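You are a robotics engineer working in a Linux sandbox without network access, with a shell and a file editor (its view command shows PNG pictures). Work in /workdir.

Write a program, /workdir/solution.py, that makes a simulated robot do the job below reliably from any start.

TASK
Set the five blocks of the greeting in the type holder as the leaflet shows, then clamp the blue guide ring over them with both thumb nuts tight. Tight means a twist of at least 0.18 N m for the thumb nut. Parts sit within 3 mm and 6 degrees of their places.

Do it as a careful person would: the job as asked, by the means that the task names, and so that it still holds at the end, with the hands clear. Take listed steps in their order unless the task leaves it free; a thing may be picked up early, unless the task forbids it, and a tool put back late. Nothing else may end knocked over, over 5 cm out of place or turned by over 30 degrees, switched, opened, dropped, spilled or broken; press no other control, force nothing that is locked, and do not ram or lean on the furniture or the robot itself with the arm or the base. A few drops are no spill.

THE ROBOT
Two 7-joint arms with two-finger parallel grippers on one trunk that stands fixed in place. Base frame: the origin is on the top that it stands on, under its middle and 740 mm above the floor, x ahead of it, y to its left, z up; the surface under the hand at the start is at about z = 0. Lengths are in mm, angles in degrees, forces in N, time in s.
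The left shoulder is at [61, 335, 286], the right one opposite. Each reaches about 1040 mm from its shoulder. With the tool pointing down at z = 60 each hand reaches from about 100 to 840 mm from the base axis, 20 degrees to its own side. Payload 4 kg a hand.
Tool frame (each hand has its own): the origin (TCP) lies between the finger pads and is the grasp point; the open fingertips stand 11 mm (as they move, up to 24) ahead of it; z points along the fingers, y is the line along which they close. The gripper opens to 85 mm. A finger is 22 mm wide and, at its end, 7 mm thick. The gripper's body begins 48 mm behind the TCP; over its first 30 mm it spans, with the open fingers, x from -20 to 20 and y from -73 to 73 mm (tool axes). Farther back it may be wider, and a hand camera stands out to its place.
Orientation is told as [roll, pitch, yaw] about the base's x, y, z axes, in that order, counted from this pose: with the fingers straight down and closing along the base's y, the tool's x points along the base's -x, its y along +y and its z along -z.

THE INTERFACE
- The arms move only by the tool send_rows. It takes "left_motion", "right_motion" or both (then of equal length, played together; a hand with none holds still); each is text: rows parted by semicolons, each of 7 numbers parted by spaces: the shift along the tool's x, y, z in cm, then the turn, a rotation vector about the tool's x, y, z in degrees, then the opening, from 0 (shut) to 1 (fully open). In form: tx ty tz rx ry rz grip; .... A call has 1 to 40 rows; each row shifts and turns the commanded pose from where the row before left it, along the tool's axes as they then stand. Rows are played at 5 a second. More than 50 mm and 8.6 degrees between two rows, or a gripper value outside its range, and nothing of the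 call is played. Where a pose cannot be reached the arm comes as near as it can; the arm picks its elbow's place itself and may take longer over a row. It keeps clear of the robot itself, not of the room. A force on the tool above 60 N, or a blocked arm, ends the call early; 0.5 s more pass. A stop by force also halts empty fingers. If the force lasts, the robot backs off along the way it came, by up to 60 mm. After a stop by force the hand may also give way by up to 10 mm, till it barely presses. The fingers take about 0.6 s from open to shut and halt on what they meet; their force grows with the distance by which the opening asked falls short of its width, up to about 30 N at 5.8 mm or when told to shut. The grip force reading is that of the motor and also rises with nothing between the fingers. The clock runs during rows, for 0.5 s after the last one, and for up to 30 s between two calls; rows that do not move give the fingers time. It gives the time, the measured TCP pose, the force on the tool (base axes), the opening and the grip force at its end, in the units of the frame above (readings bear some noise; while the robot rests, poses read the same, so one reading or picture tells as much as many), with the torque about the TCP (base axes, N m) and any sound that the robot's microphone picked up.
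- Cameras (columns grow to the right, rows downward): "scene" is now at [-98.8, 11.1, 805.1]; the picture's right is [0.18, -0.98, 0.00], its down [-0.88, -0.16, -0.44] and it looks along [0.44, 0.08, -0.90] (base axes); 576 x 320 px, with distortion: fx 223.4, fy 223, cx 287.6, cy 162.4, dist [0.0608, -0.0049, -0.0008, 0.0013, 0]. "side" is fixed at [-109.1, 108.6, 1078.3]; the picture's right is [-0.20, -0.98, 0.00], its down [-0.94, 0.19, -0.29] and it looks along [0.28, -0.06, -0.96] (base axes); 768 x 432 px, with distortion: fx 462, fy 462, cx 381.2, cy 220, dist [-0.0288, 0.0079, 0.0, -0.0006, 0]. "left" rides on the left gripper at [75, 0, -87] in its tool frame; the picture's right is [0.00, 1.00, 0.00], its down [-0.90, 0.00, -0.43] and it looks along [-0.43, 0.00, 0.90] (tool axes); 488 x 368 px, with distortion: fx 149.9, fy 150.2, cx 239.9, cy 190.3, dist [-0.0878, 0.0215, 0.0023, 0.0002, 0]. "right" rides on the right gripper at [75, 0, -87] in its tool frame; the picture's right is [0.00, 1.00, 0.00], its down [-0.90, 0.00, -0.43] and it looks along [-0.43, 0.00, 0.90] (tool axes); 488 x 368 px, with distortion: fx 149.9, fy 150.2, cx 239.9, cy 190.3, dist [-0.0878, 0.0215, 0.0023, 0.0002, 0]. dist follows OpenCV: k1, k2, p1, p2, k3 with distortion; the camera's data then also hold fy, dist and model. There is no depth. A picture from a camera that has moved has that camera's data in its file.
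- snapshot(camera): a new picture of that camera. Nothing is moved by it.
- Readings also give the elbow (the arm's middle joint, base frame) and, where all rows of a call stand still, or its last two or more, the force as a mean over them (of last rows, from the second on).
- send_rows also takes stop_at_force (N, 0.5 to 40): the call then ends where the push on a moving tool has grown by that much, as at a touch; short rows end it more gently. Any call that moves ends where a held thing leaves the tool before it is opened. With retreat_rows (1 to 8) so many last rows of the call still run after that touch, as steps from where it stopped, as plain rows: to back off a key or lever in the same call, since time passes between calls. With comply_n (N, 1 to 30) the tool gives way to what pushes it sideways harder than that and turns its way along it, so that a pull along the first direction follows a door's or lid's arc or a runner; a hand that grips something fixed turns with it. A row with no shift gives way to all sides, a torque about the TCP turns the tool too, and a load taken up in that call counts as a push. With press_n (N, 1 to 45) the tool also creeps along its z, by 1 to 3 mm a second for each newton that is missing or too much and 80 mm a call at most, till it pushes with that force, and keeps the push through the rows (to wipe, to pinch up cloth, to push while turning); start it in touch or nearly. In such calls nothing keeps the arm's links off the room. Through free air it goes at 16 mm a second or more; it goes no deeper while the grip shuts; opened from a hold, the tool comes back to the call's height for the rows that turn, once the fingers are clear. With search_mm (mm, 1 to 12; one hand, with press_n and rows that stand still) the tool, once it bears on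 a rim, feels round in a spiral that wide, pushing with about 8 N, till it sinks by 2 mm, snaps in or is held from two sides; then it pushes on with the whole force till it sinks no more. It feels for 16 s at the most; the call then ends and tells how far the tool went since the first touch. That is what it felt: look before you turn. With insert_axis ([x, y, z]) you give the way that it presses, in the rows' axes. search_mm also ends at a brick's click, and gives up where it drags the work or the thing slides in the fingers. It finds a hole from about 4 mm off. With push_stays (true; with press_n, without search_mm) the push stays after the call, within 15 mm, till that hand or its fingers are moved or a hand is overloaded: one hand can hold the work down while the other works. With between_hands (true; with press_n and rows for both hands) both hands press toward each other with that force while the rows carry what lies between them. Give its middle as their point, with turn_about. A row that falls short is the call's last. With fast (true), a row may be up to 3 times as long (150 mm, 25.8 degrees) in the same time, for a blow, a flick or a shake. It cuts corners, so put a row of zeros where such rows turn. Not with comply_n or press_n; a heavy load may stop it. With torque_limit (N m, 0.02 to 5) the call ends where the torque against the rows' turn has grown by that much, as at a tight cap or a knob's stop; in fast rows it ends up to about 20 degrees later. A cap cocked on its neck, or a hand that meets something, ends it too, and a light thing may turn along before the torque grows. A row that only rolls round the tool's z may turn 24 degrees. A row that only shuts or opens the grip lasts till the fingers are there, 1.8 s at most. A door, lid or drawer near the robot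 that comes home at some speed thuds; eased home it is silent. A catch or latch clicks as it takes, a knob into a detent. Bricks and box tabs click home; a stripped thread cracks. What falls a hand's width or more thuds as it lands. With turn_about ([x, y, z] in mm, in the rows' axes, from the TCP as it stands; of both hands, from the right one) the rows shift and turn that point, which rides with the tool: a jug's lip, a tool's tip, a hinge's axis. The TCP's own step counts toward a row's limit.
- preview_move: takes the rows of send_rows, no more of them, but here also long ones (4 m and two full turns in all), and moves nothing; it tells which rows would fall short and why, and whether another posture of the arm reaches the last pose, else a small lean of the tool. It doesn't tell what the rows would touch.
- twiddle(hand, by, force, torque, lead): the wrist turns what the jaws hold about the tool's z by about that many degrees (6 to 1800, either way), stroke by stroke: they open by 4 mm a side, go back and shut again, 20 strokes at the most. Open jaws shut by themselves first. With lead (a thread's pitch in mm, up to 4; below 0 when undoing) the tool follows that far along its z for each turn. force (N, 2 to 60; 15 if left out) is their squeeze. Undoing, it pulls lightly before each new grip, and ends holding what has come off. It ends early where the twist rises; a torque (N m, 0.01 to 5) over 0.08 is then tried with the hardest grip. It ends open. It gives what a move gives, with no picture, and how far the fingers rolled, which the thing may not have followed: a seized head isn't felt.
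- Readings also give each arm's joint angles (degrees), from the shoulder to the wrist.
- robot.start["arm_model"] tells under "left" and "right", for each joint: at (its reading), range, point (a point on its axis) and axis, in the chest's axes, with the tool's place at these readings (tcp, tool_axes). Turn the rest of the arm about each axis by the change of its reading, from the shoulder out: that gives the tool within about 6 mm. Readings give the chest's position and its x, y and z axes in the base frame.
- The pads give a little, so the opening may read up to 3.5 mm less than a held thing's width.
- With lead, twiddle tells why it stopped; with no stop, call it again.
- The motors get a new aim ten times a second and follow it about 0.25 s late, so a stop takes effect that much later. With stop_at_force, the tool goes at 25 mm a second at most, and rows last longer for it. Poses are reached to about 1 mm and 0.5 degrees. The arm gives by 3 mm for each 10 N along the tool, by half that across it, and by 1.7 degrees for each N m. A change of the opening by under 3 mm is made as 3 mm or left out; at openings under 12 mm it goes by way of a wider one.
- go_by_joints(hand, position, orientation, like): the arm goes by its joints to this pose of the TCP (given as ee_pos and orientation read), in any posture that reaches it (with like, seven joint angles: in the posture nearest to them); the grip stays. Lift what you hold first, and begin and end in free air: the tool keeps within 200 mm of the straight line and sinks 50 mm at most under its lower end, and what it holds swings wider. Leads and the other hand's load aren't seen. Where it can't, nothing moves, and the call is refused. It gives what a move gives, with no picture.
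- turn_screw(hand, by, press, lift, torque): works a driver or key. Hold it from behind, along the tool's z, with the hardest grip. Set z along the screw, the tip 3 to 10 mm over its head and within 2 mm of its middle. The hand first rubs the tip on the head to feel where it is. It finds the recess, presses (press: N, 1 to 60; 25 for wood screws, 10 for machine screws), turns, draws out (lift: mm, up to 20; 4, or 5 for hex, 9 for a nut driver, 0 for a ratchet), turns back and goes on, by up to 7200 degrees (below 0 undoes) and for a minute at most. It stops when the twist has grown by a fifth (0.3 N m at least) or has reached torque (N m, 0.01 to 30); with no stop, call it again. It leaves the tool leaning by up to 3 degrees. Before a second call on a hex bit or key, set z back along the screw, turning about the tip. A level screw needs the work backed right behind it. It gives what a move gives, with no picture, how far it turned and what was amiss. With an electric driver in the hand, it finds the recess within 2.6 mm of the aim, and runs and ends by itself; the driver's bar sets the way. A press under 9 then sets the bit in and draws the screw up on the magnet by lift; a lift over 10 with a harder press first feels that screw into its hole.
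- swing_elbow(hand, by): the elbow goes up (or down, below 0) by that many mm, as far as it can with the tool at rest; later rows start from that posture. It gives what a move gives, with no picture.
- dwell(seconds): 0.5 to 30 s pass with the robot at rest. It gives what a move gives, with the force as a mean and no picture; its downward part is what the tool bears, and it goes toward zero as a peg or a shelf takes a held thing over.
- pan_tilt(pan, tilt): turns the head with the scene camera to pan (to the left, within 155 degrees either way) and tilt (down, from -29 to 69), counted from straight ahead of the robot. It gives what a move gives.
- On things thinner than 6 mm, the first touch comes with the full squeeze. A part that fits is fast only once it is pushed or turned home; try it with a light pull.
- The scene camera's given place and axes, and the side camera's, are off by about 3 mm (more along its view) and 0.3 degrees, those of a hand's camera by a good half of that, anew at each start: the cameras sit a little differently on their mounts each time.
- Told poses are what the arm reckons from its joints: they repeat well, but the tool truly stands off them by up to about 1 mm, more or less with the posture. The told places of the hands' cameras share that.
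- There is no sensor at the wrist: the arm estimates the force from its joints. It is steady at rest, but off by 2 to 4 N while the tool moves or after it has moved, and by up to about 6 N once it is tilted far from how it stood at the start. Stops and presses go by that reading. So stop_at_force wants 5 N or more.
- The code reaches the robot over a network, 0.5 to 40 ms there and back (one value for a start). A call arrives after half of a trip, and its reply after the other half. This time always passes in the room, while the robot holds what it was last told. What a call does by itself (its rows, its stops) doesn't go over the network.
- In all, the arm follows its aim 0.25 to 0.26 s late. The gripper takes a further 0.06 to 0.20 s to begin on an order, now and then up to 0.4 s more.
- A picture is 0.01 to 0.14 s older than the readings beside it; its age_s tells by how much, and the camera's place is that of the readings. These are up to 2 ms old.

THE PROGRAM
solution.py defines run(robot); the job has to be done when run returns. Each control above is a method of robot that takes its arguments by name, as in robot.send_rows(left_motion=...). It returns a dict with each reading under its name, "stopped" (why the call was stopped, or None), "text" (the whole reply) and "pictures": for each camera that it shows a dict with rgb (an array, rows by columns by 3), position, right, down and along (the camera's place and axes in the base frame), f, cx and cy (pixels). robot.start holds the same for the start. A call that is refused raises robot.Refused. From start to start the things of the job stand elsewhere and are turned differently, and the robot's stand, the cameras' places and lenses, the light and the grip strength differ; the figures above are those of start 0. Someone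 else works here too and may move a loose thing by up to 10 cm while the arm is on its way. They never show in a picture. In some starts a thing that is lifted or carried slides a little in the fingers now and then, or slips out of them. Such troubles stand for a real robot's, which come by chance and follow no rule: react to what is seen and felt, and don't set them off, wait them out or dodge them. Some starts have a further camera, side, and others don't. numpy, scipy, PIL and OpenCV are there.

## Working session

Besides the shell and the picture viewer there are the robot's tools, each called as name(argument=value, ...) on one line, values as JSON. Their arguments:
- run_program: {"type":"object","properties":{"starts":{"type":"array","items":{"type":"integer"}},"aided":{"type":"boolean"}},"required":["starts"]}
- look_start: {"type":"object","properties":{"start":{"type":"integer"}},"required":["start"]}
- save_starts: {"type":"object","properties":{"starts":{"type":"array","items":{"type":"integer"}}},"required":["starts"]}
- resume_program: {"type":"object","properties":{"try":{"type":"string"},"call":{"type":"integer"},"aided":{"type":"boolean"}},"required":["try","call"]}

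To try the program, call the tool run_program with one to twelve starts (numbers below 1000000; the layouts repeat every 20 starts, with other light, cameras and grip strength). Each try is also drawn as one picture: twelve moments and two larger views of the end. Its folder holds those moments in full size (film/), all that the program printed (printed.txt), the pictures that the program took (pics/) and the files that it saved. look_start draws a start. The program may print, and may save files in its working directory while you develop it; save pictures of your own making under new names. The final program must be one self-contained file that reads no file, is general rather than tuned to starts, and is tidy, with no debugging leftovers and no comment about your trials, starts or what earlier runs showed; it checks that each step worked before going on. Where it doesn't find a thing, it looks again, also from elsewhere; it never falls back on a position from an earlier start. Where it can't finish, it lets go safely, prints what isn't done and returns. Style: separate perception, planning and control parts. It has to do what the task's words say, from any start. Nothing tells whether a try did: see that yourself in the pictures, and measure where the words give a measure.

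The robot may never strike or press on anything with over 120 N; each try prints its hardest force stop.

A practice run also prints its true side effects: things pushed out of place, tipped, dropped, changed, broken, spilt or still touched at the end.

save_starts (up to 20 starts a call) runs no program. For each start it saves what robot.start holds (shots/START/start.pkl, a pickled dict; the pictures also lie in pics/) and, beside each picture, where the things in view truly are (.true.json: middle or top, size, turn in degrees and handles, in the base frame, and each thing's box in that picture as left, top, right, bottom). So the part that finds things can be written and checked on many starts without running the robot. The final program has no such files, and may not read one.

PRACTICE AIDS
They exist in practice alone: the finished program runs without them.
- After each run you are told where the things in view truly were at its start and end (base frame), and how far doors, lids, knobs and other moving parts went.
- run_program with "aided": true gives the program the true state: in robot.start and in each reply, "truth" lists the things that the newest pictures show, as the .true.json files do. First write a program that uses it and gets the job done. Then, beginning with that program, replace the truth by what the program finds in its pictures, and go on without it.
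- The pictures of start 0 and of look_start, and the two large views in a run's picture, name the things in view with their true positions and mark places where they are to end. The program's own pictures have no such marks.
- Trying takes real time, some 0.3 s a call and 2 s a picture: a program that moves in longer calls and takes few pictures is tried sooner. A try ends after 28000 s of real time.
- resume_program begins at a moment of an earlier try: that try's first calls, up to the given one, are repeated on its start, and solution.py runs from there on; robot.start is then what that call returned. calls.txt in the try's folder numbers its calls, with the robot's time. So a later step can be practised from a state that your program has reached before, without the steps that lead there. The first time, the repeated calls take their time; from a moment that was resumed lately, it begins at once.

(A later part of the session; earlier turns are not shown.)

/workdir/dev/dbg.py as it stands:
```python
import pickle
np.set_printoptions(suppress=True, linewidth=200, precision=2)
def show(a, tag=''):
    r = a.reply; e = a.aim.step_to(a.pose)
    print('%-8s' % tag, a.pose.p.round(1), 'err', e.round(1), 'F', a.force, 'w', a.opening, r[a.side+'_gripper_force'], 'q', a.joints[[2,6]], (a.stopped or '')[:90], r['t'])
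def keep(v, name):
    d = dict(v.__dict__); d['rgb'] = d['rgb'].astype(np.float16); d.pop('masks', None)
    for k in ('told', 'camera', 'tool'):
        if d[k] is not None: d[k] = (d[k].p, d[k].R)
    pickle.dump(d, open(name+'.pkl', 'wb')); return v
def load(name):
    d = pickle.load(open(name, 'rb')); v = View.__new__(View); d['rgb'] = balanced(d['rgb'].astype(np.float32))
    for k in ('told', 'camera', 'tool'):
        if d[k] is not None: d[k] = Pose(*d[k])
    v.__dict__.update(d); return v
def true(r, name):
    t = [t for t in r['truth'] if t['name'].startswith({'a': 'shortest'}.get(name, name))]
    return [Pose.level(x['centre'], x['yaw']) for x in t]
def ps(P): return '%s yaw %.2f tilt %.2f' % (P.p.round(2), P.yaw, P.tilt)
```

```bash
cd /workdir; ls; ls src dev runs; cat build.sh; wc -l src/*.py; cat src/a_base.py
```

```text
__pycache__
build.sh
dev
pics
runs
shots
solution.py
src
start0
dev:
dbg.py
exp3.py
exp4.py
exp5.py
exp6.py
exp7.py
expc.py
faces.pkl
geo.py
geo2.py
glyphs.txt
lib0.py
mkglyph.py
scenes0.png
scenes1.png
sol.py
t1.py
t2.py
t3.py
t4.py
t5.py
t6.py
tab.py
truth.py
v.png
v2.png
vis.py

runs:
002_start1
003_start0
004_start0
005_start0
006_start0
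007_start0
008_start0
009_start0
010_start0

src:
a_base.py
b_view.py
c_block.py
d_scene.py
e_world.py
f_plan.py
m_arm.py
#!/bin/bash
# usage: build.sh [experiment file]
if [ -n "$1" ]; then cat src/[a-y]_*.py dev/dbg.py "$@" > solution.py; else cat src/[a-z]_*.py > solution.py; fi
cat src/[a-y]_*.py dev/dbg.py > dev/sol.py
python3 -m py_compile solution.py
  143 src/a_base.py
  309 src/b_view.py
  275 src/c_block.py
  153 src/d_scene.py
  218 src/e_world.py
  230 src/f_plan.py
   99 src/m_arm.py
 1427 total
"""Set a greeting in a type holder, lay the guide ring over it and screw down both thumb nuts.

The file has four parts: what is known of the things and the robot, perception, planning and
control. Lengths are in mm, angles in degrees, forces in N; places are in the base frame.
"""
import itertools
from dataclasses import dataclass, field
from functools import cached_property, lru_cache, partial

import cv2
import numpy as np
from scipy import ndimage
from scipy.spatial import ConvexHull, cKDTree
from scipy.spatial.transform import Rotation
from scipy.special import ndtr

# ======================================================================================
# The things and the robot
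# ======================================================================================

PLATE = (156.0, 92.0)           # the holder's plate; its long side is the holder's x
PLATE_TOP = 14.0
POCKET_FLOOR = 6.0
STUD_X, STUD_TOP = 60.0, 44.0
COLLAR_RADIUS, COLLAR_TOP = 12.0, 24.0

BLOCK_WIDTH, BLOCK_HEIGHT = 14.0, 23.0
BLOCK_LENGTH = {"a": 18.0, "have": 36.0, "heart": 23.0, "day": 31.0, "lovely": 54.0}

RING_OUTER, RING_INNER, RING_THICK = 45.0, 35.0, 6.0
TAB_END, TAB_WIDTH, HOLE_RADIUS = 74.0, 28.0, 3.2
REST_TOP = 12.0
REST_BARS = [(np.array([x, 0.0, 6.0]), np.array(half)) for x, half in ((26, (4.0, 50.0, 6.0)), (-26, (4.0, 50.0, 6.0)), (0, (26.0, 7.0, 6.0)))]

NUT_RADIUS, NUT_HEIGHT, NUT_HEAD, NUT_BORE = 12.9, 15.0, 8.5, 3.25

SMALL = (*BLOCK_LENGTH, "nut")

ARM_AXIS = {"left": np.array([60.0, 330.0]), "right": np.array([60.0, -330.0])}
SHOULDER_Z, WRIST_TO_TCP = 286.0, 309.5
FULL_OPENING = 85.0
CAMERA_AT = np.array([75.0, 0.0, -87.0])
TOOL_DOWN = np.diag([-1.0, 1.0, -1.0])
UP = np.array([0.0, 0.0, 1.0])
CORNER_SIGNS = np.array(list(itertools.product((-1.0, 1.0), repeat=3)))


def wrap(angle, period=360.0):
    return (angle + period / 2) % period - period / 2


def heading(angle):
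    return np.array([np.cos(np.radians(angle)), np.sin(np.radians(angle)), 0.0])


def bearing(vector):
    return float(np.degrees(np.arctan2(vector[1], vector[0])))


def turn(vector):
    """Rotation matrix of a rotation vector."""
    return cv2.Rodrigues(np.radians(np.asarray(vector, float)))[0]


def turn_vector(matrix):
    return Rotation.from_matrix(matrix).as_rotvec(degrees=True)


def apart(a, b):
    """Distance of two points as seen from above."""
    return float(np.hypot(a[0] - b[0], a[1] - b[1]))


class Pose:
    """A rigid placement: origin p, and axes as the columns of R."""

    def __init__(self, p=(0.0, 0.0, 0.0), R=None):
        self.p = np.array(p, float)
        self.R = np.eye(3) if R is None else np.array(R, float)

    @staticmethod
    def level(p, yaw):
        return Pose(p, turn(UP * yaw))

    @staticmethod
    def tool(p, yaw, lean=(0.0, 0.0, 0.0)):
        """A tool that points down, then leans by a level rotation vector."""
        return Pose(p, turn(lean) @ turn(UP * yaw) @ TOOL_DOWN)

    def __matmul__(self, other):
        return Pose(self.p + self.R @ other.p, self.R @ other.R)

    def __call__(self, points):
        return np.asarray(points, float) @ self.R.T + self.p

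    def inverse(self):
        return Pose(-self.R.T @ self.p, self.R.T)

    def shifted(self, by):
        return Pose(self.p + by, self.R)

    def nudged(self, step):
        """Shifted by step[:3] and turned about the own origin by step[3:], in the parent's axes."""
        return Pose(self.p + step[:3], turn(step[3:]) @ self.R)

    def step_to(self, other):
        return np.r_[other.p - self.p, turn_vector(other.R @ self.R.T)]

    @property
    def yaw(self):
        return bearing(self.R[:, 0])

    @property
    def tilt(self):
        return float(np.degrees(np.arccos(np.clip(self.R[2, 2], -1, 1))))

    def yaw_and_lean(self):
        """The arguments that Pose.tool makes this orientation from."""
        axis = np.cross(-UP, self.R[:, 2])
        size = np.linalg.norm(axis)
        lean = axis / max(size, 1e-9) * np.degrees(np.arctan2(size, -self.R[2, 2]))
        return bearing((turn(-lean) @ self.R @ TOOL_DOWN)[:, 0]), lean


def half_size(kind):
    """Half the extent of a block or nut. Their origins are in their middles; a block's x is its length, its z the printed face."""
    if kind == "nut":
        return np.array([NUT_RADIUS, NUT_RADIUS, NUT_HEIGHT / 2])
    return np.array([BLOCK_LENGTH[kind], BLOCK_WIDTH, BLOCK_HEIGHT]) / 2


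def corners(kind):
    """Points whose hull is the outline of a block or nut."""
    if kind == "nut":
        return np.array([heading(a) + UP * s for a in range(0, 360, 20) for s in (1, -1)]) * half_size(kind)
    return CORNER_SIGNS * half_size(kind)


def finger_reach(opening):
    """How far the fingertips stand ahead of the TCP."""
    return -32.6 + np.sqrt(57.0 ** 2 - (opening / 2 - 5.8) ** 2)
```

```bash
cd /workdir; cat src/b_view.py
```

```text
# ======================================================================================
# Perception: pictures, and fitting the edges of a known shape to them
# ======================================================================================

TABLE_COLOUR = np.array([72.0, 100.0, 107.0], np.float32)


def balanced(rgb):
    """The picture with its colours scaled so that the table has its usual colour."""
    smooth = cv2.GaussianBlur(rgb, (0, 0), 2.0)[::3, ::3].reshape(-1, 3)
    red, green, blue = smooth.T
    table = smooth[(green - red > 0.085 * (green + red + 20)) & (blue < 1.35 * green) & (blue > 0.8 * green)]
    return rgb * (TABLE_COLOUR / np.median(table, 0)) if len(table) > 200 else rgb


class View:
    """A picture with its camera. For a hand's camera it also holds the tool's pose."""

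    def __init__(self, picture, tool=None, opening=None):
        self.rgb = balanced(np.asarray(picture["rgb"], np.float32))
        self.told = Pose(picture["position"], np.array([picture[k] for k in ("right", "down", "along")]).T)
        self.camera = self.told
        self.focal = np.array([picture["f"], picture.get("fy", picture["f"])], float)
        self.middle = np.array([picture["cx"], picture["cy"]], float)
        self.dist = np.array(picture.get("dist", np.zeros(5)), float)
        self.tool, self.opening = tool, opening

    @cached_property
    def masks(self):
        red, green, blue = np.moveaxis(cv2.GaussianBlur(self.rgb, (0, 0), 0.8), -1, 0)
        greenish = green - red > 0.065 * (green + red + 20)
        deep_blue = (blue > 1.28 * green + 3) & (blue > 1.5 * red + 8)
        warm = red - blue > 0.05 * (red + blue + 20)
        grey = ~greenish & ~deep_blue & ~warm
        masks = {"table": greenish & (blue < 1.26 * green) & (blue > red), "blue": deep_blue, "warm": warm,
                 "brass": (red - blue > 0.36 * (red + blue + 20)) & (green > 0.62 * red),
                 "paper": grey & (green > 105), "dark": grey & (green < 115),
                 "print": ndimage.binary_dilation(warm | deep_blue, iterations=2)}
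        return {name: mask.astype(np.float32) for name, mask in masks.items()}

    def mask_at(self, name, points):
        """How much of a colour the picture shows at these points; none outside the picture."""
        pixels = self.project(points)
        shown = ndimage.map_coordinates(self.masks[name], [pixels[..., 1], pixels[..., 0]], order=1)
        return shown * self.within(pixels, 0)

    def remount(self, mount):
        """Apply a correction of the camera's place on the hand (shift and turn in the tool's axes)."""
        self.camera = self.told.nudged(np.r_[self.tool.R @ mount[:3], self.tool.R @ mount[3:]])
        return self

    def project(self, points):
        q = (np.asarray(points, float) - self.camera.p) @ self.camera.R
        depth = np.maximum(q[..., 2], 1e-3)
        x, y = q[..., 0] / depth, q[..., 1] / depth
        k1, k2, p1, p2, k3 = self.dist
        r = np.minimum(x * x + y * y, 6.0)
        gain = 1 + r * (k1 + r * (k2 + r * k3))
        bent = [x * gain + 2 * p1 * x * y + p2 * (r + 2 * x * x), y * gain + p1 * (r + 2 * y * y) + 2 * p2 * x * y]
        return np.stack(bent, -1) * self.focal + self.middle

    def rays(self, pixels):
        pixels = np.asarray(pixels, float)
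        flat = ((pixels - self.middle) / self.focal).reshape(-1, 1, 2)
        xy = cv2.undistortPointsIter(flat, np.eye(3), self.dist, None, None, (cv2.TERM_CRITERIA_COUNT, 20, 0))
        xy = xy.reshape(pixels.shape)
        return np.concatenate([xy, np.ones_like(xy[..., :1])], -1) @ self.camera.R.T

    def on_level(self, pixels, z):
        rays = self.rays(pixels)
        return self.camera.p + rays * ((z - self.camera.p[2]) / np.minimum(rays[..., 2:], -1e-6))

    def sample(self, pixels):
        pixels = np.asarray(pixels, np.float32)
        return cv2.remap(self.rgb, pixels[..., 0], pixels[..., 1], cv2.INTER_CUBIC, borderMode=cv2.BORDER_REPLICATE)

    def within(self, pixels, border=2):
        size = np.array(self.rgb.shape[1::-1]) - 1
        return np.all((pixels >= border) & (pixels <= size - border), -1)

    def sees(self, points, margin=2.0):
        """Which points lie in the picture and are not hidden by the camera's own gripper."""
        points = np.asarray(points, float)
        seen = self.within(self.project(points))
        if self.tool is not None:
            seen &= ~self.behind_gripper(points, margin)
        return seen

    def behind_gripper(self, points, margin):
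        to_tool = self.tool.inverse()
        eye, local = to_tool(self.camera.p), to_tool(points)
        hidden = np.zeros(local.shape[:-1], bool)
        for low, high in gripper_boxes(self.opening):
            hidden |= crosses_box(eye, local, low - margin, high + margin)
        return hidden


def gripper_boxes(opening):
    """Boxes in the tool's frame that hold the fingers, their links and the gripper's body."""
    half, tip = opening / 2, finger_reach(opening)
    boxes = [([-38, -45, -150], [38, 45, -72]), ([-20, -40, -72], [20, 40, -46])]
    for low, high in (([-11, half, tip - 38], [11, half + 7.5, tip]),
                      ([-14, half + 1, tip - 52], [14, half + 30, tip - 36]),
                      ([-20, min(half, 12), -80], [20, max(half + 31, 52), tip - 48])):
        boxes += [(low, high), ([low[0], -high[1], low[2]], [high[0], -low[1], high[2]])]
    return [(np.array(low, float), np.array(high, float)) for low, high in boxes]


def crosses_box(eye, points, low, high):
    """Whether the lines from the eye to the points pass through an axis-parallel box."""
    way = points - eye
    way = np.where(np.abs(way) < 1e-9, 1e-9, way)
    a, b = (low - eye) / way, (high - eye) / way
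    enter, leave = np.minimum(a, b).max(-1), np.maximum(a, b).min(-1)
    return (enter < leave) & (enter < 1) & (leave > 0)


@dataclass
class Edges:
    """Points on a shape's level edges with their outward normals, and the mix of red, green and
    blue that is higher inside the edge than outside."""
    points: np.ndarray
    normals: np.ndarray
    mix: np.ndarray

    @staticmethod
    def line(a, b, normal, mix, spacing=3.0):
        count = max(2, int(np.linalg.norm(np.subtract(b, a)) / spacing) + 1)
        return Edges(np.linspace(a, b, count), np.tile(np.array(normal, float), (count, 1)), np.tile(mix, (count, 1)))

    @staticmethod
    def circle(centre, radius, mix, spacing=2.5):
        """A negative radius makes a hole."""
        count = max(12, int(2 * np.pi * abs(radius) / spacing))
        out = np.array([heading(a) for a in np.arange(count) * 360.0 / count])
        return Edges(centre + abs(radius) * out, np.sign(radius) * out, np.tile(mix, (count, 1)))

    @staticmethod
    def rectangle(length, width, z, mix, corner, spacing=3.0):
        a, b = length / 2, width / 2
        sides = []
        for s in (1, -1):
            sides.append(Edges.line((corner - a, s * b, z), (a - corner, s * b, z), (0, s, 0), mix, spacing))
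            sides.append(Edges.line((s * a, corner - b, z), (s * a, b - corner, z), (s, 0, 0), mix, spacing))
        return Edges.join(sides)

    @staticmethod
    def join(parts):
        return Edges(*(np.vstack([getattr(e, k) for e in parts]) for k in ("points", "normals", "mix")))

    def only(self, keep):
        return Edges(self.points[keep], self.normals[keep], self.mix[keep])

    def facing(self, eye):
        """Tangent of the angle at which the eye looks onto the wall under each edge point."""
        sight = eye - self.points
        return (sight * self.normals).sum(1) / np.maximum(sight[:, 2], 1.0)


@dataclass
class EdgeHits:
    """Where the points of a shape's edges were found in a view."""
    view: View
    points: np.ndarray
    pixels: np.ndarray
    normals: np.ndarray
    weights: np.ndarray
    sought: int

    def misses(self, pose):
        return ((self.view.project(pose(self.points)) - self.pixels) * self.normals).sum(1)


def find_edges(view, shape, pose, reach):
    """Search up to `reach` pixels across each visible edge point for the strongest fitting step."""
    edges = shape(pose.inverse()(view.camera.p))
    edges = edges.only(view.sees(pose(edges.points)))
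    if len(edges.points) == 0:
        return EdgeHits(view, edges.points, np.zeros((0, 2)), np.zeros((0, 2)), np.zeros(0), 0)
    at = view.project(pose(edges.points))
    along = view.project(pose(edges.points + 0.1 * np.cross(UP, edges.normals))) - at
    along /= np.linalg.norm(along, axis=1, keepdims=True) + 1e-12
    across = along[:, ::-1] * [1, -1]
    outward = view.project(pose(edges.points + 0.1 * edges.normals)) - at
    across *= np.sign((across * outward).sum(1, keepdims=True))
    step, pad = 0.25, 8
    offsets = np.arange(-round(reach / step) - pad, round(reach / step) + pad + 1) * step
    line = at[:, None] + across[:, None] * offsets[:, None]
    colour = np.mean([view.sample(line + k * along[:, None]) for k in (-1, 0, 1)], 0)
    profile = np.einsum("nkc,nc->nk", colour, edges.mix)
    fall = -ndimage.gaussian_filter1d(profile, 0.55 / step, axis=1, order=1)[:, pad:-pad] / step
    offsets = offsets[pad:-pad]
    peak = np.argmax(fall * (1 - 0.4 * (offsets / reach) ** 2), 1)
    rows = np.arange(len(peak))
    for _ in range(3):
        peak = np.clip(peak, 1, len(offsets) - 2)
        before, here, after = (fall[rows, peak + k] for k in (-1, 0, 1))
        peak = peak + (after > here) - (before > here)
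    peak = np.clip(peak, 1, len(offsets) - 2)
    before, here, after = (fall[rows, peak + k] for k in (-1, 0, 1))
    good = (here >= before) & (here >= after) & (here > 2.5)
    offset = offsets[peak] + step * 0.5 * (after - before) / np.maximum(2 * here - before - after, 1e-6)
    pixels = at + across * offset[:, None]
    return EdgeHits(view, edges.points[good], pixels[good], across[good], np.minimum(here[good] / 8, 1), len(at))


def solve(residuals, size, steps=4):
    """Robust Gauss-Newton from zero. `residuals` gives (data, prior) in units of their scatter."""
    x = np.zeros(size)
    for _ in range(steps):
        data, prior = residuals(x)
        now = np.r_[data, prior]
        slopes = np.array([np.r_[residuals(x + 0.01 * e)] - now for e in np.eye(size)]).T / 0.01
        weight = np.r_[1 / np.sqrt(1 + (data / 1.5) ** 2), np.ones(len(prior))]
        x = x - np.linalg.lstsq(slopes * weight[:, None], now * weight, rcond=None)[0]
    return x


ON_TABLE = np.array([30.0, 30.0, 0.3, 0.05, 0.05, 30.0])     # how freely a fit may shift and turn a thing
EDGE_SCATTER = 0.3                                            # pixels


@dataclass
class Fit:
    pose: Pose
    share: float        # of the visible edge points, those that lie where the pose puts them
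    count: int
    spread: float       # of those points across their main direction, in mm


def fit_edges(views, shape, pose, freedom=ON_TABLE, reaches=(6, 3, 1.5, 1.5)):
    start = pose
    for reach in reaches:
        hits = [find_edges(view, shape, pose, reach) for view in views]
        scatter = max(EDGE_SCATTER, reach / 5)

        def residuals(x):
            moved = pose.nudged(x)
            return np.concatenate([h.misses(moved) * h.weights for h in hits]) / scatter, start.step_to(moved) / freedom

        pose = pose.nudged(solve(residuals, 6))
    close = np.vstack([h.points[np.abs(h.misses(pose)) < 0.7] for h in hits])
    spread = np.sqrt(max(np.linalg.eigvalsh(np.cov(close[:, :2].T))[0], 0.0)) if len(close) > 3 else 0.0
    return Fit(pose, len(close) / max(1, sum(h.sought for h in hits)), len(close), spread)


def fit_mount(views, shape, pose):
    """Find how the camera really sits on the hand, from views of one thing with the hand turned differently."""
    mount, start = np.zeros(6), pose
    freedom = np.array([30.0, 30.0, 0.3, 0.05, 0.05, 30.0])
    mount_freedom = np.array([2.0, 2.0, 2.0, 0.15, 0.15, 0.05])
    for reach in (6, 3, 1.5, 1.5):
        hits = [find_edges(view.remount(mount), shape, pose, reach) for view in views]
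        scatter = max(EDGE_SCATTER, reach / 5)

        def residuals(x):
            moved = pose.nudged(x[:6])
            for view in views:
                view.remount(mount + x[6:])
            return (np.concatenate([h.misses(moved) * h.weights for h in hits]) / scatter,
                    np.r_[start.step_to(moved) / freedom, (mount + x[6:]) / mount_freedom])

        x = solve(residuals, 12)
        pose, mount = pose.nudged(x[:6]), mount + x[6:]
    for view in views:
        view.remount(mount)
    return mount, fit_edges(views, shape, pose, reaches=(1.5,))


NOT_TEAL = np.array([1.0, -0.8, -0.2])
BRIGHT = np.array([0.34, 0.33, 0.33])
BLUE = np.array([-0.3, -0.7, 1.0])
PAPER = np.array([1.0, -0.4, 0.0])
HOLDER_FREEDOM = np.array([30.0, 30.0, 0.3, 0.05, 0.05, 30.0])
PLATE_POINTS = np.array([(x, y, PLATE_TOP) for x in (-65, -35, 0, 35, 65) for y in (-33, 33)], float)
RING_POINTS = np.array([(RING_OUTER + RING_INNER) / 2 * heading(a) for a in range(0, 360, 30)])


def holder_shape(eye, ringed=False):
    """The plate's outline as it stands against the table, and the collars unless the ring hides them."""
    top, foot = (Edges.rectangle(*PLATE, z, NOT_TEAL, 9.0) for z in (PLATE_TOP, 0.0))
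    rim = Edges.join([top.only(top.facing(eye) < 0.02), foot.only(foot.facing(eye) > (0.1 if ringed else np.inf))])

    def sight_at(z):
        return rim.points + (eye - rim.points) * ((z - rim.points[:, 2]) / (eye[2] - rim.points[:, 2]))[:, None]

    hidden = np.zeros(len(rim.points), bool)
    for z in (COLLAR_TOP, COLLAR_TOP + RING_THICK, STUD_TOP) if ringed else (COLLAR_TOP,):
        x, y, _ = np.abs(sight_at(z)).T
        hidden |= np.hypot(x - STUD_X, y) < COLLAR_RADIUS + 3.5
        if ringed and z < STUD_TOP:
            hidden |= (np.hypot(x, y) < RING_OUTER + 3) | ((x < TAB_END + 3) & (y < TAB_WIDTH / 2 + 3))
    collars = [Edges.circle(np.array([x, 0.0, COLLAR_TOP]), COLLAR_RADIUS, BRIGHT, 2.0) for x in (STUD_X, -STUD_X)]
    return Edges.join([rim.only(~hidden)] + ([] if ringed else collars))


def ring_shape(eye):
    """The ring's origin is in its upper face."""
    outer = Edges.circle(np.zeros(3), RING_OUTER, BLUE)
    parts = [outer.only(np.abs(outer.points[:, 1]) > TAB_WIDTH / 2 + 3), Edges.circle(np.zeros(3), -RING_INNER, BLUE)]
    for s in (1, -1):
        parts.append(Edges.line((s * TAB_END, -8, 0), (s * TAB_END, 8, 0), (s, 0, 0), BLUE, 2.0))
        for y in (TAB_WIDTH / 2, -TAB_WIDTH / 2):
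            parts.append(Edges.line((s * 47, y, 0), (s * 68, y, 0), (0, np.sign(y), 0), BLUE, 2.0))
    edges = Edges.join(parts)
    holes = [Edges.circle(np.array([s * STUD_X, 0.0, 0.0]), -HOLE_RADIUS, BLUE, 1.3) for s in (1, -1)]
    return Edges.join([edges.only(edges.facing(eye) < 0.02)] + holes)
```

```bash
cd /workdir; cut -c1-200 src/c_block.py; cat src/d_scene.py
```

```text
# ======================================================================================
# Perception: blocks and nuts, by drawing the part and comparing the drawing with the picture
# ======================================================================================

GLYPH_STEP = 0.5
GLYPH_SHADES = " .+#"
GLYPHS = {
    "a": """
|              |
|    .......   |
|  .+##++++#+  |
| .+###+...#+. |
| .###+.   ..  |
| .####.       |
| .####++..    |
| .####++##+.  |
| .####..+###+ |
| .###+  .####.|
| .####   +###.|
| +####. .+###.|
|.+####+++###+ |
|.+++++.+++++. |
""",
    "have": """
|                                                     .... |
|                                                    +###+ |
|                                                   .####. |
|                                                   .####  |
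|                                                   .####  |
|                                                   .####  |
|    ....      ...         .      ......       ......####  |
|  .+###++.  .+##.  ..++++++.  +####+###.    .+###+++####  |
| +###++###. .+##.   .+####+  +####. .+#+.  .+###++++####  |
|.###+  +###. .+#.   .+###+   +###.   .++.  .###+.  .####  |
|+###.  ####+  +#+. .+####.  .####.        .+###+.  .+###  |
|+###+.+####+  .+#+..+###+   .####+....   ..+###+....####  |
|.+##++######.  .++++####.   .#####++++++...+###+...+####  |
|......+#####.   ++++###+    .+###+++####+..+###+...+####. |
|       ####+.   .######.    .+###...+####..+###+...+####  |
|      .####+    .+####+      ####. .+####...###+.  .###+  |
|      +###+      .####.     .####+..+####. .####. .+####  |
|.+++++###+       .###+      .####+++####+..+####+..+####+ |
|.++++++++         .#+       .+++++++++++.  ++++++...+++#+.|
|   .               .                ...        ..         |
|                                                          |
|                                                          |
|                                                          |
|                                                          |
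""",
    "heart": """
|    ..+++.       ..++...    |
|   .+#####++.   .+######+   |
|  .#########+  +#########+  |
|  ###########+++##########. |
| +########################+ |
| +#########################.|
| +#########################.|
| +#########################.|
| .########################+ |
|  +#######################. |
|   +#####################+  |
|   .####################+   |
|     +#################+    |
|      +###############+     |
|       +############+.      |
|        .##########+        |
|         .+#######+         |
|           +#####.          |
|            +###.           |
|             +#+            |
|             .+.            |
|                            |
""",
    "day": """
|                                              |
|                               ......         |
|                              .+###++.        |
|                              .+####.         |
|                               +###+          |
|                               +###+          |
|                               +###+          |
| ....   ......     ........    +####+....     |
|.++++. .++##++.  .+#######+.  .+####+++##+.   |
|.+##+. .+####++..+####+.+##+. .+###+..+####.  |
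| .+++.  +####+..+####+   .+.   +###+   .####. |
|  +++. .+###+.  +####.         +###+    +###+ |
|  .+#+..####+   .####++...    .+###+    +###+ |
|  .+##+####+.   .#####+##++.  .+###+.   +###+ |
|   .+######+    .####+.+####. .+###+.   +###+ |
|   .+#####+.    +####.  +###+..+###+.  .+###+ |
|    .+####+.    .####.  +####..+###+.  .+###. |
|    .+####.     +####+..+####..+####.  +###+. |
|     .+##+.    .+#####+#####++++####+++###+.  |
|      +##+     .++++++++##++..++###++###++.   |
|      .+#.                     ..........     |
|      .+#+                                    |
|       .++. ...                               |
|        +++++++                               |
|        .++###+                               |
|         ..+..                                |
""",
    "lovely": """
|                                                                        |
|                 ....                                              ...  |
|                +###+.                                            ++#++.|
|               .+###+.                                           .+####.|
|                +###.                                             +###+ |
|                +###.                                             +###+ |
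|               .+###.                                             +###+ |
| ...   ......  .+###.       ..      ...     .         ......      +###+ |
|.+#+. .++####+..+###.   .+#+##++   .+#+.   .+####+. .+######+..  .+###+ |
|.##+.  .#####+..+###.  .+###++##+. .+#+.   .#####+..+###++####+. .+###+ |
| .#+   .####+. .+###.  +###. .###+  .#+.   .####+  +###+..+###+. .+###+ |
|  ++.  +####.. .+###. .####. .####.  +#+   +####. .+###+..+####. .+###+.|
|  ++. .+###+.. .+###. .####+.+####+  .#+  .####+  .####+..+####+..+###+ |
|  .++..####... .+###. .+####+#####.  .++. +###+.  .####+..+####+..+###+ |
|   ++++###+... .+###.  ...++.+####.   .+++####.   .####+..+####+..+###+ |
|   .+#####.    .+###.         ####.    +#####+     +###+  .####+..+###+ |
|    +####+.    .+###.        .####.    .#####.     +###+  .####.  +###+ |
|    .####.     .+###+        +###+      +###+      .###+..+###+   +###+.|
|     +##+.    .+#####. ...+++###+       .###.       +###++###+.  .#####.|
|     .#+.     .+####+....+++##+.         +#+         .++++++.    .+++++.|
|     .++.      ..        ....                                           |
|      ++.   ..                                                          |
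|      .++.  ++                                                          |
|       .++.+#+.                                                         |
|        +####+.                                                         |
|         ++++.                                                          |
""",
}

PIXEL_BLUR = 0.75
FACES = [(axis, sign) for axis in range(3) for sign in (1, -1)]


def glyph(name, blur):
    """Ink cover of a block's face and a little more, blurred by so many mm."""
    rows = GLYPHS[name].strip("\n").split("\n")
    ink = np.array([[GLYPH_SHADES.index(c) for c in row.strip("|")] for row in rows], np.float32) / 3
    face = np.array([BLOCK_WIDTH, BLOCK_LENGTH[name]]) / GLYPH_STEP
    margins = [(int(m), int(m)) for m in (face - ink.shape) / 2 + 2]
    return ndimage.gaussian_filter(np.pad(ink, margins), blur / GLYPH_STEP)


def shade_steps(place, count):
    """Weights that blend so many shades along a place that runs from -1 to 1."""
    return np.maximum(1 - np.abs((np.clip(place, -1, 1) + 1) / 2 * (count - 1) - np.arange(count)[:, None]), 0)


class Patch:
    """The pixels round a part, in two colour channels in which the ground behind it is blank.
    On a mixed ground, what lies just outside the part's outline is taken to go on behind it."""

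    def __init__(self, view, kind, pose, mixed=False, border=4):
        self.view, self.kind = view, kind
        outline = view.project(pose(corners(kind)))
        size = np.array(view.rgb.shape[1::-1]) - 1
        low = np.clip(np.floor(outline.min(0)) - border, 0, size).astype(int)
        high = np.clip(np.ceil(outline.max(0)) + border, 0, size).astype(int)
        pixels = np.mgrid[low[0]:high[0] + 1, low[1]:high[1] + 1].reshape(2, -1).T
        sides = ConvexHull(outline).equations
        outside = (pixels @ sides[:, :2].T + sides[:, 2]).max(1)
        pixels, outside = pixels[outside < border], outside[outside < border]
        self.usable = (outside < 0).sum() > 40 and (outside > 2.2).sum() > 10
        if not self.usable:
            return
        self.rays = view.rays(pixels)
        self.flat = (self.rays @ view.camera.R)[:, :2] * view.focal[0]
        colour = view.rgb[pixels[:, 1], pixels[:, 0]]
        ground = np.flatnonzero(outside > 2.2)
        blank = np.median(colour[ground], 0) + 1.0
        self.values = colour @ np.linalg.qr(np.c_[blank, [1.0, 0.0, 0.0], [0.0, 1.0, 0.0]])[0][:, 1:]
        self.behind = self.values[ground[cKDTree(pixels[ground]).query(pixels)[1]]] * mixed
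        self.strength = np.sqrt((self.values[outside < 0] ** 2).mean())
        self.pixel_size = (pose.p - view.camera.p) @ view.camera.R[:, 2] / view.focal[0]
        if kind in BLOCK_LENGTH:
            self.ink = glyph(kind, 0.6 * PIXEL_BLUR * self.pixel_size)

    def flatten(self, points):
        q = (points - self.view.camera.p) @ self.view.camera.R
        return q[:, :2] / q[:, 2:] * self.view.focal[0]

    def cover(self, outline):
        """How much of each pixel a convex outline covers."""
        q = self.flatten(outline)
        sides = np.roll(q, -1, 0) - q
        inward = sides[:, ::-1] * [-1, 1] / (np.linalg.norm(sides, axis=1, keepdims=True) + 1e-9)
        inward *= np.sign(inward[0] @ (q.mean(0) - q[0]))
        inside = (self.flat @ inward.T - (q * inward).sum(1)) / PIXEL_BLUR
        if len(q) > 4:
            return ndtr(inside.min(1))
        inside = ndtr(inside)
        return np.maximum(inside[:, 0] + inside[:, 2] - 1, 0) * np.maximum(inside[:, 1] + inside[:, 3] - 1, 0)

    def draw_block(self, pose):
        """Layers whose colours are left open: a few shades on each face, and the marks on top of them."""
        half = half_size(self.kind)
        eye, rays = pose.inverse()(self.view.camera.p), self.rays @ pose.R
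        faces, marks = [], []
        for axis, sign in FACES:
            if sign * eye[axis] <= half[axis]:
                continue
            face = np.insert(np.array([(-1.0, -1.0), (1.0, -1.0), (1.0, 1.0), (-1.0, 1.0)]), axis, sign, 1)
            cover = self.cover(pose(face * half))
            towards = np.minimum(sign * rays[:, axis], -1e-3) * sign
            spot = eye + rays * ((sign * half[axis] - eye[axis]) / towards)[:, None]
            along, printed = (2 if axis == 0 else 0), (axis, sign) == (2, 1)
            faces += list(cover * shade_steps(spot[:, along] / half[along], 3 if printed else 2))
            if printed:
                middle = (np.array(self.ink.shape) - 1) / 2
                at = [middle[0] - spot[:, 1] / GLYPH_STEP, middle[1] + spot[:, 0] / GLYPH_STEP]
                marks.append(cover * ndimage.map_coordinates(self.ink, at, order=1))
        return faces, marks

    def draw_nut(self, pose):
        eye = pose.inverse()(self.view.camera.p)
        up, down = UP * NUT_HEIGHT / 2, UP * (NUT_HEIGHT / 2 - NUT_HEAD)
        rim = np.array([heading(bearing(eye) + a) for a in np.arange(-90, 270, 10)])
        reach = np.degrees(np.arccos(min(NUT_RADIUS / max(np.hypot(*eye[:2]), 1e-6), 1.0)))
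        near = np.array([heading(bearing(eye) + a) for a in np.linspace(-1, 1, 15) * max(reach, 1.0)])
        far = np.array([heading(bearing(eye) + 180 + a) for a in np.linspace(-1, 1, 23) * (180 - max(reach, 2.0))])
        top = self.cover(pose(NUT_RADIUS * rim + up))
        whole = self.cover(pose(np.vstack([NUT_RADIUS * near + down, NUT_RADIUS * far + up]))) if reach > 3 else top
        middle, *ends = self.flatten(pose(np.array([up, up + NUT_RADIUS * rim[0], up + NUT_RADIUS * rim[9]])))
        across, along = np.linalg.lstsq(np.transpose(ends - middle), (self.flat - middle).T, rcond=None)[0]
        faces = [*(top * shade_steps(along, 2)), *(np.maximum(whole - top, 0) * shade_steps(across, 4))]
        return faces, [top * np.clip(across, -1, 1), self.cover(pose(NUT_BORE * rim[::2] + up))]

    def residuals(self, pose):
        faces, marks = self.draw_nut(pose) if self.kind == "nut" else self.draw_block(pose)
        layers = np.array(faces + marks).T
        values = self.values - self.behind * (1 - np.sum(faces, 0))[:, None]
        colours = np.linalg.solve(layers.T @ layers + 1e-2 * np.eye(layers.shape[1]), layers.T @ values)
        return values - layers @ colours

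    def misfit(self, pose):
        """What the drawing leaves unexplained, as a share of what is there."""
        return float(np.sqrt((self.residuals(pose) ** 2).mean()) / max(self.strength, 1.0))


def fit_part(view, kind, pose, freedom=ON_TABLE, mixed=(False, True), axes=np.eye(3)):
    """Refine the pose of a block or nut, with `freedom` along the given axes. Gives the pose and the misfit."""
    start, axes = pose, np.kron(np.eye(2), axes)
    for ground in mixed:
        patch = Patch(view, kind, pose, ground)
        if not patch.usable:
            return pose, 1.0
        scatter = 0.12 * patch.strength + 2.0
        pose = pose.nudged(solve(lambda x: (patch.residuals(pose.nudged(x)).ravel() / scatter,
                                            start.step_to(pose.nudged(x)) @ axes / freedom), 6))
    return pose, patch.misfit(pose)


def glyph_guesses(view, centre, radius):
    """(likeness, name, pose) of upright blocks near a point of the plane of their faces, the best first."""
    line = np.arange(-int(radius + 24), int(radius + 24) + 1.0)
    square = np.stack([*np.meshgrid(line, -line), np.zeros((len(line), len(line)))], -1)
    pixels = view.project(centre + square)
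    red, green, _ = np.moveaxis(view.sample(pixels), -1, 0)
    redness = np.maximum((red - green) / (red + green + 20), 0.05).astype(np.float32)
    redness += np.random.default_rng(0).normal(0, 0.01, redness.shape).astype(np.float32)
    blur = 0.8 * np.linalg.norm(centre - view.camera.p) / view.focal[0]
    inks = {name: cv2.resize(glyph(name, blur), None, fx=GLYPH_STEP, fy=GLYPH_STEP, interpolation=cv2.INTER_AREA) for name in GLYPHS}
    best, middle = {}, (len(line) - 1) / 2
    for yaw in np.arange(0.0, 180.0, 7.5):
        turned = cv2.warpAffine(redness, cv2.getRotationMatrix2D((middle, middle), -yaw, 1.0), redness.shape, borderMode=cv2.BORDER_REFLECT)
        for name, ink in inks.items():
            for flip in (0, 2):
                likeness = cv2.matchTemplate(turned, np.rot90(ink, flip).copy(), cv2.TM_CCOEFF_NORMED)
                rows, columns = np.indices(likeness.shape) + (np.array(ink.shape)[:, None, None] - 1) / 2 - middle
                at = np.unravel_index(np.argmax(likeness - (np.hypot(rows, columns) > radius)), likeness.shape)
                if likeness[at] > best.get(name, (0.0,))[0]:
                    place = centre + turn(UP * yaw) @ [columns[at], -rows[at], -BLOCK_HEIGHT / 2]
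                    best[name] = (float(likeness[at]), name, Pose.level(place, yaw + 90 * flip))
    return sorted(best.values(), key=lambda guess: -guess[0])
# ======================================================================================
# Perception: finding things on the table
# ======================================================================================

LEAFLET_WIDTH, LEAFLET_HEIGHT, LEAFLET_LEAN, LEAFLET_DEPTH = 420.0, 265.0, 0.5, 193.0
MAP_LOW, MAP_HIGH = np.array([-120.0, -800.0]), np.array([950.0, 850.0])


def table_map(step):
    """Points of a grid over the table, by x and y."""
    xs, ys = (np.arange(low, high, step) for low, high in zip(MAP_LOW, MAP_HIGH))
    return np.stack([*np.meshgrid(xs, ys, indexing="ij"), np.zeros((len(xs), len(ys)))], -1)


def box_kernel(boxes, yaw, step):
    """A filter over the table map that takes the mean over turned boxes (x from, x to, y from, y to)."""
    reach = int(max(np.hypot(max(-b[0], b[1]), max(-b[2], b[3])) for b in boxes) / step) + 1
    grid = np.stack([*np.meshgrid(*[np.arange(-reach, reach + 1) * step] * 2, indexing="ij")], -1)
    x, y = np.moveaxis(grid @ turn(UP * yaw)[:2, :2], -1, 0)
    inside = sum((x >= b[0]) & (x <= b[1]) & (y >= b[2]) & (y <= b[3]) for b in boxes)
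    return (inside / inside.sum()).astype(np.float32)


def best_places(score_at, yaws, grid, count):
    """The highest peaks of a score over the table map and a list of turns."""
    scores = np.array([score_at(yaw) for yaw in yaws])
    best, which = scores.max(0), scores.argmax(0)
    peaks = np.argwhere(best == ndimage.maximum_filter(best, 7))
    peaks = sorted(map(tuple, peaks), key=lambda at: -best[at])[:count]
    return [(Pose.level(grid[at], yaws[which[at]]), float(best[at])) for at in peaks]


def leaflet_points(xs, heights):
    """Points on the leaflet's face. Its origin is the middle of its foot, and its y points to the wall."""
    return np.array([(x, z * LEAFLET_LEAN, z) for x in xs for z in heights])


def leaflet_score(views, pose):
    """High where the table is seen all round the leaflet's face but never through it, and the face is printed paper."""
    half = LEAFLET_WIDTH / 2
    along = np.linspace(6 - half, half - 6, 22)
    face = np.vstack([leaflet_points(along, (7, 14, 60, 110, 160, 240)), leaflet_points(along[[0, -1]], range(20, 160, 12))])
    foot = np.array([(x, -y, 0) for x in along for y in (5, 12)])
    beside = leaflet_points((-half - 6, -half - 16, half + 6, half + 16), (5, 20, 35, 50, 65, 80))

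    def table_at(points):
        return np.max([view.mask_at("table", pose(points)) for view in views], 0).mean()

    def printed(view):
        paper, ink = (view.mask_at(name, pose(face)).mean() for name in ("paper", "print"))
        return min(paper / 0.3, ink / 0.1, 1.0)

    return table_at(foot) + 0.5 * table_at(beside) - 3 * table_at(face) + 0.7 * max(map(printed, views))


def find_leaflet(views):
    """The leaflet's pose, or None."""
    step, half = 8.0, LEAFLET_WIDTH / 2
    grid = table_map(step)
    table = np.max([view.mask_at("table", grid) for view in views], 0)
    ahead = (grid[..., 0] > 200) & (np.linalg.norm(grid, axis=-1) < 850)

    def score_at(yaw):
        front, back, ends = (cv2.filter2D(table, -1, box_kernel(boxes, yaw, step)) for boxes in (
            [(-half, half, -24, 0)], [(-half, half, 0, 50)], [(-half - 40, -half, 0, 30), (half, half + 40, 0, 30)]))
        return (front + 0.4 * ends - 2 * back) * ahead * (grid @ heading(yaw + 90) > 0)

    found = []
    for pose, _ in best_places(score_at, np.arange(-170.0, -8.0, 3.0), grid, 8):
        score = leaflet_score(views, pose)
        for size in (16, 8, 8, 4, 4, 2, 2):
            for move in (*np.eye(3), *-np.eye(3)):
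                tried = pose @ Pose.level((2 * size * move[0], size * move[1], 0), size * move[2] / 4)
                new = leaflet_score(views, tried)
                if new > score:
                    pose, score = tried, new
        found.append((score, pose))
    score, pose = max(found, key=lambda f: f[0])
    return pose if score > 1.45 else None


def guess_holder(view):
    """Rough poses of dark plates of the holder's size with table round them, the likeliest first."""
    step, (a, b) = 6.0, np.array(PLATE) / 2
    grid = table_map(step) + UP * PLATE_TOP * 0.7
    table, grey = view.mask_at("table", grid), view.mask_at("dark", grid)

    def score_at(yaw):
        inside = cv2.filter2D(grey - table, -1, box_kernel([(-a, a, -b, b)], yaw, step))
        rim = [(-a, a, b, b + 18), (-a, a, -b - 18, -b), (a, a + 18, -b, b), (-a - 18, -a, -b, b)]
        return inside + cv2.filter2D(table - grey, -1, box_kernel(rim, yaw, step))

    return [(pose.shifted(-UP * pose.p[2]), score) for pose, score in best_places(score_at, np.arange(0.0, 180.0, 6.0), grid, 2) if score > 1.0]


@dataclass
class Island:
    """A patch of one colour in a picture."""
    pixels: np.ndarray
    places: np.ndarray      # of its pixels, on a level plane
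    area: float             # mm^2
    shore: float            # share of the pixels round it that show the table
    whole: bool             # neither cut by the picture's border nor by the gripper

    @property
    def centre(self):
        return self.places.mean(0)

    @property
    def radius(self):
        return float(np.linalg.norm(self.places - self.centre, axis=1).max())


def islands(view, colour, z, known=()):
    """The patches of a colour, apart from what lies within the hulls of the known point sets."""
    mask = view.masks[colour].astype(np.uint8)
    for points in known:
        if np.all((points - view.camera.p) @ view.camera.R[:, 2] > 10):
            cv2.fillConvexPoly(mask, cv2.convexHull(np.round(view.project(points)).astype(np.int32)), 0)
    labels, _ = ndimage.label(mask, np.ones((3, 3)))
    found = []
    for number, (rows, columns) in enumerate(ndimage.find_objects(labels), 1):
        window = tuple(slice(max(s.start - 5, 0), s.stop + 5) for s in (rows, columns))
        own = labels[window] == number
        if not 3 <= own.sum() <= 20000:
            continue
        corner = np.array([window[1].start, window[0].start])
        pixels = np.argwhere(own)[:, ::-1] + corner
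        if view.rays(pixels)[:, 2].max() > -0.35:
            continue
        places = view.on_level(pixels, z)
        steps = view.on_level(pixels.mean(0) + np.array([[0, 0], [1, 0], [0, 1]]), z)
        area = len(pixels) * abs(np.cross(steps[1] - steps[0], steps[2] - steps[0])[2])
        distance = ndimage.distance_transform_edt(~ndimage.binary_fill_holes(own))
        shore = view.masks["table"][window][(distance > 2) & (distance <= 4)]
        found.append(Island(pixels, places, area, float(shore.mean()) if shore.size else 0.0, bool(view.sees(places, 0.0).all())))
    return found


def guess_ring(view, z):
    """Rough poses of blue patches of the ring's size."""
    poses = []
    for island in islands(view, "blue", z):
        if island.area > 1500 and 45 < island.radius < 110 and island.shore > 0.2:
            spread = island.places[:, :2] - island.centre[:2]
            poses.append(Pose.level(island.centre, bearing(np.linalg.svd(spread, full_matrices=False)[2][0])))
    return poses


def small_things(view, known=()):
    """Patches of wood or brass that are of a block's or a nut's size and stand on the table."""
    return [island for island in islands(view, "warm", 12.0, known)
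            if 70 < island.area < 4500 and island.radius < 70 and island.shore > 0.3]
```

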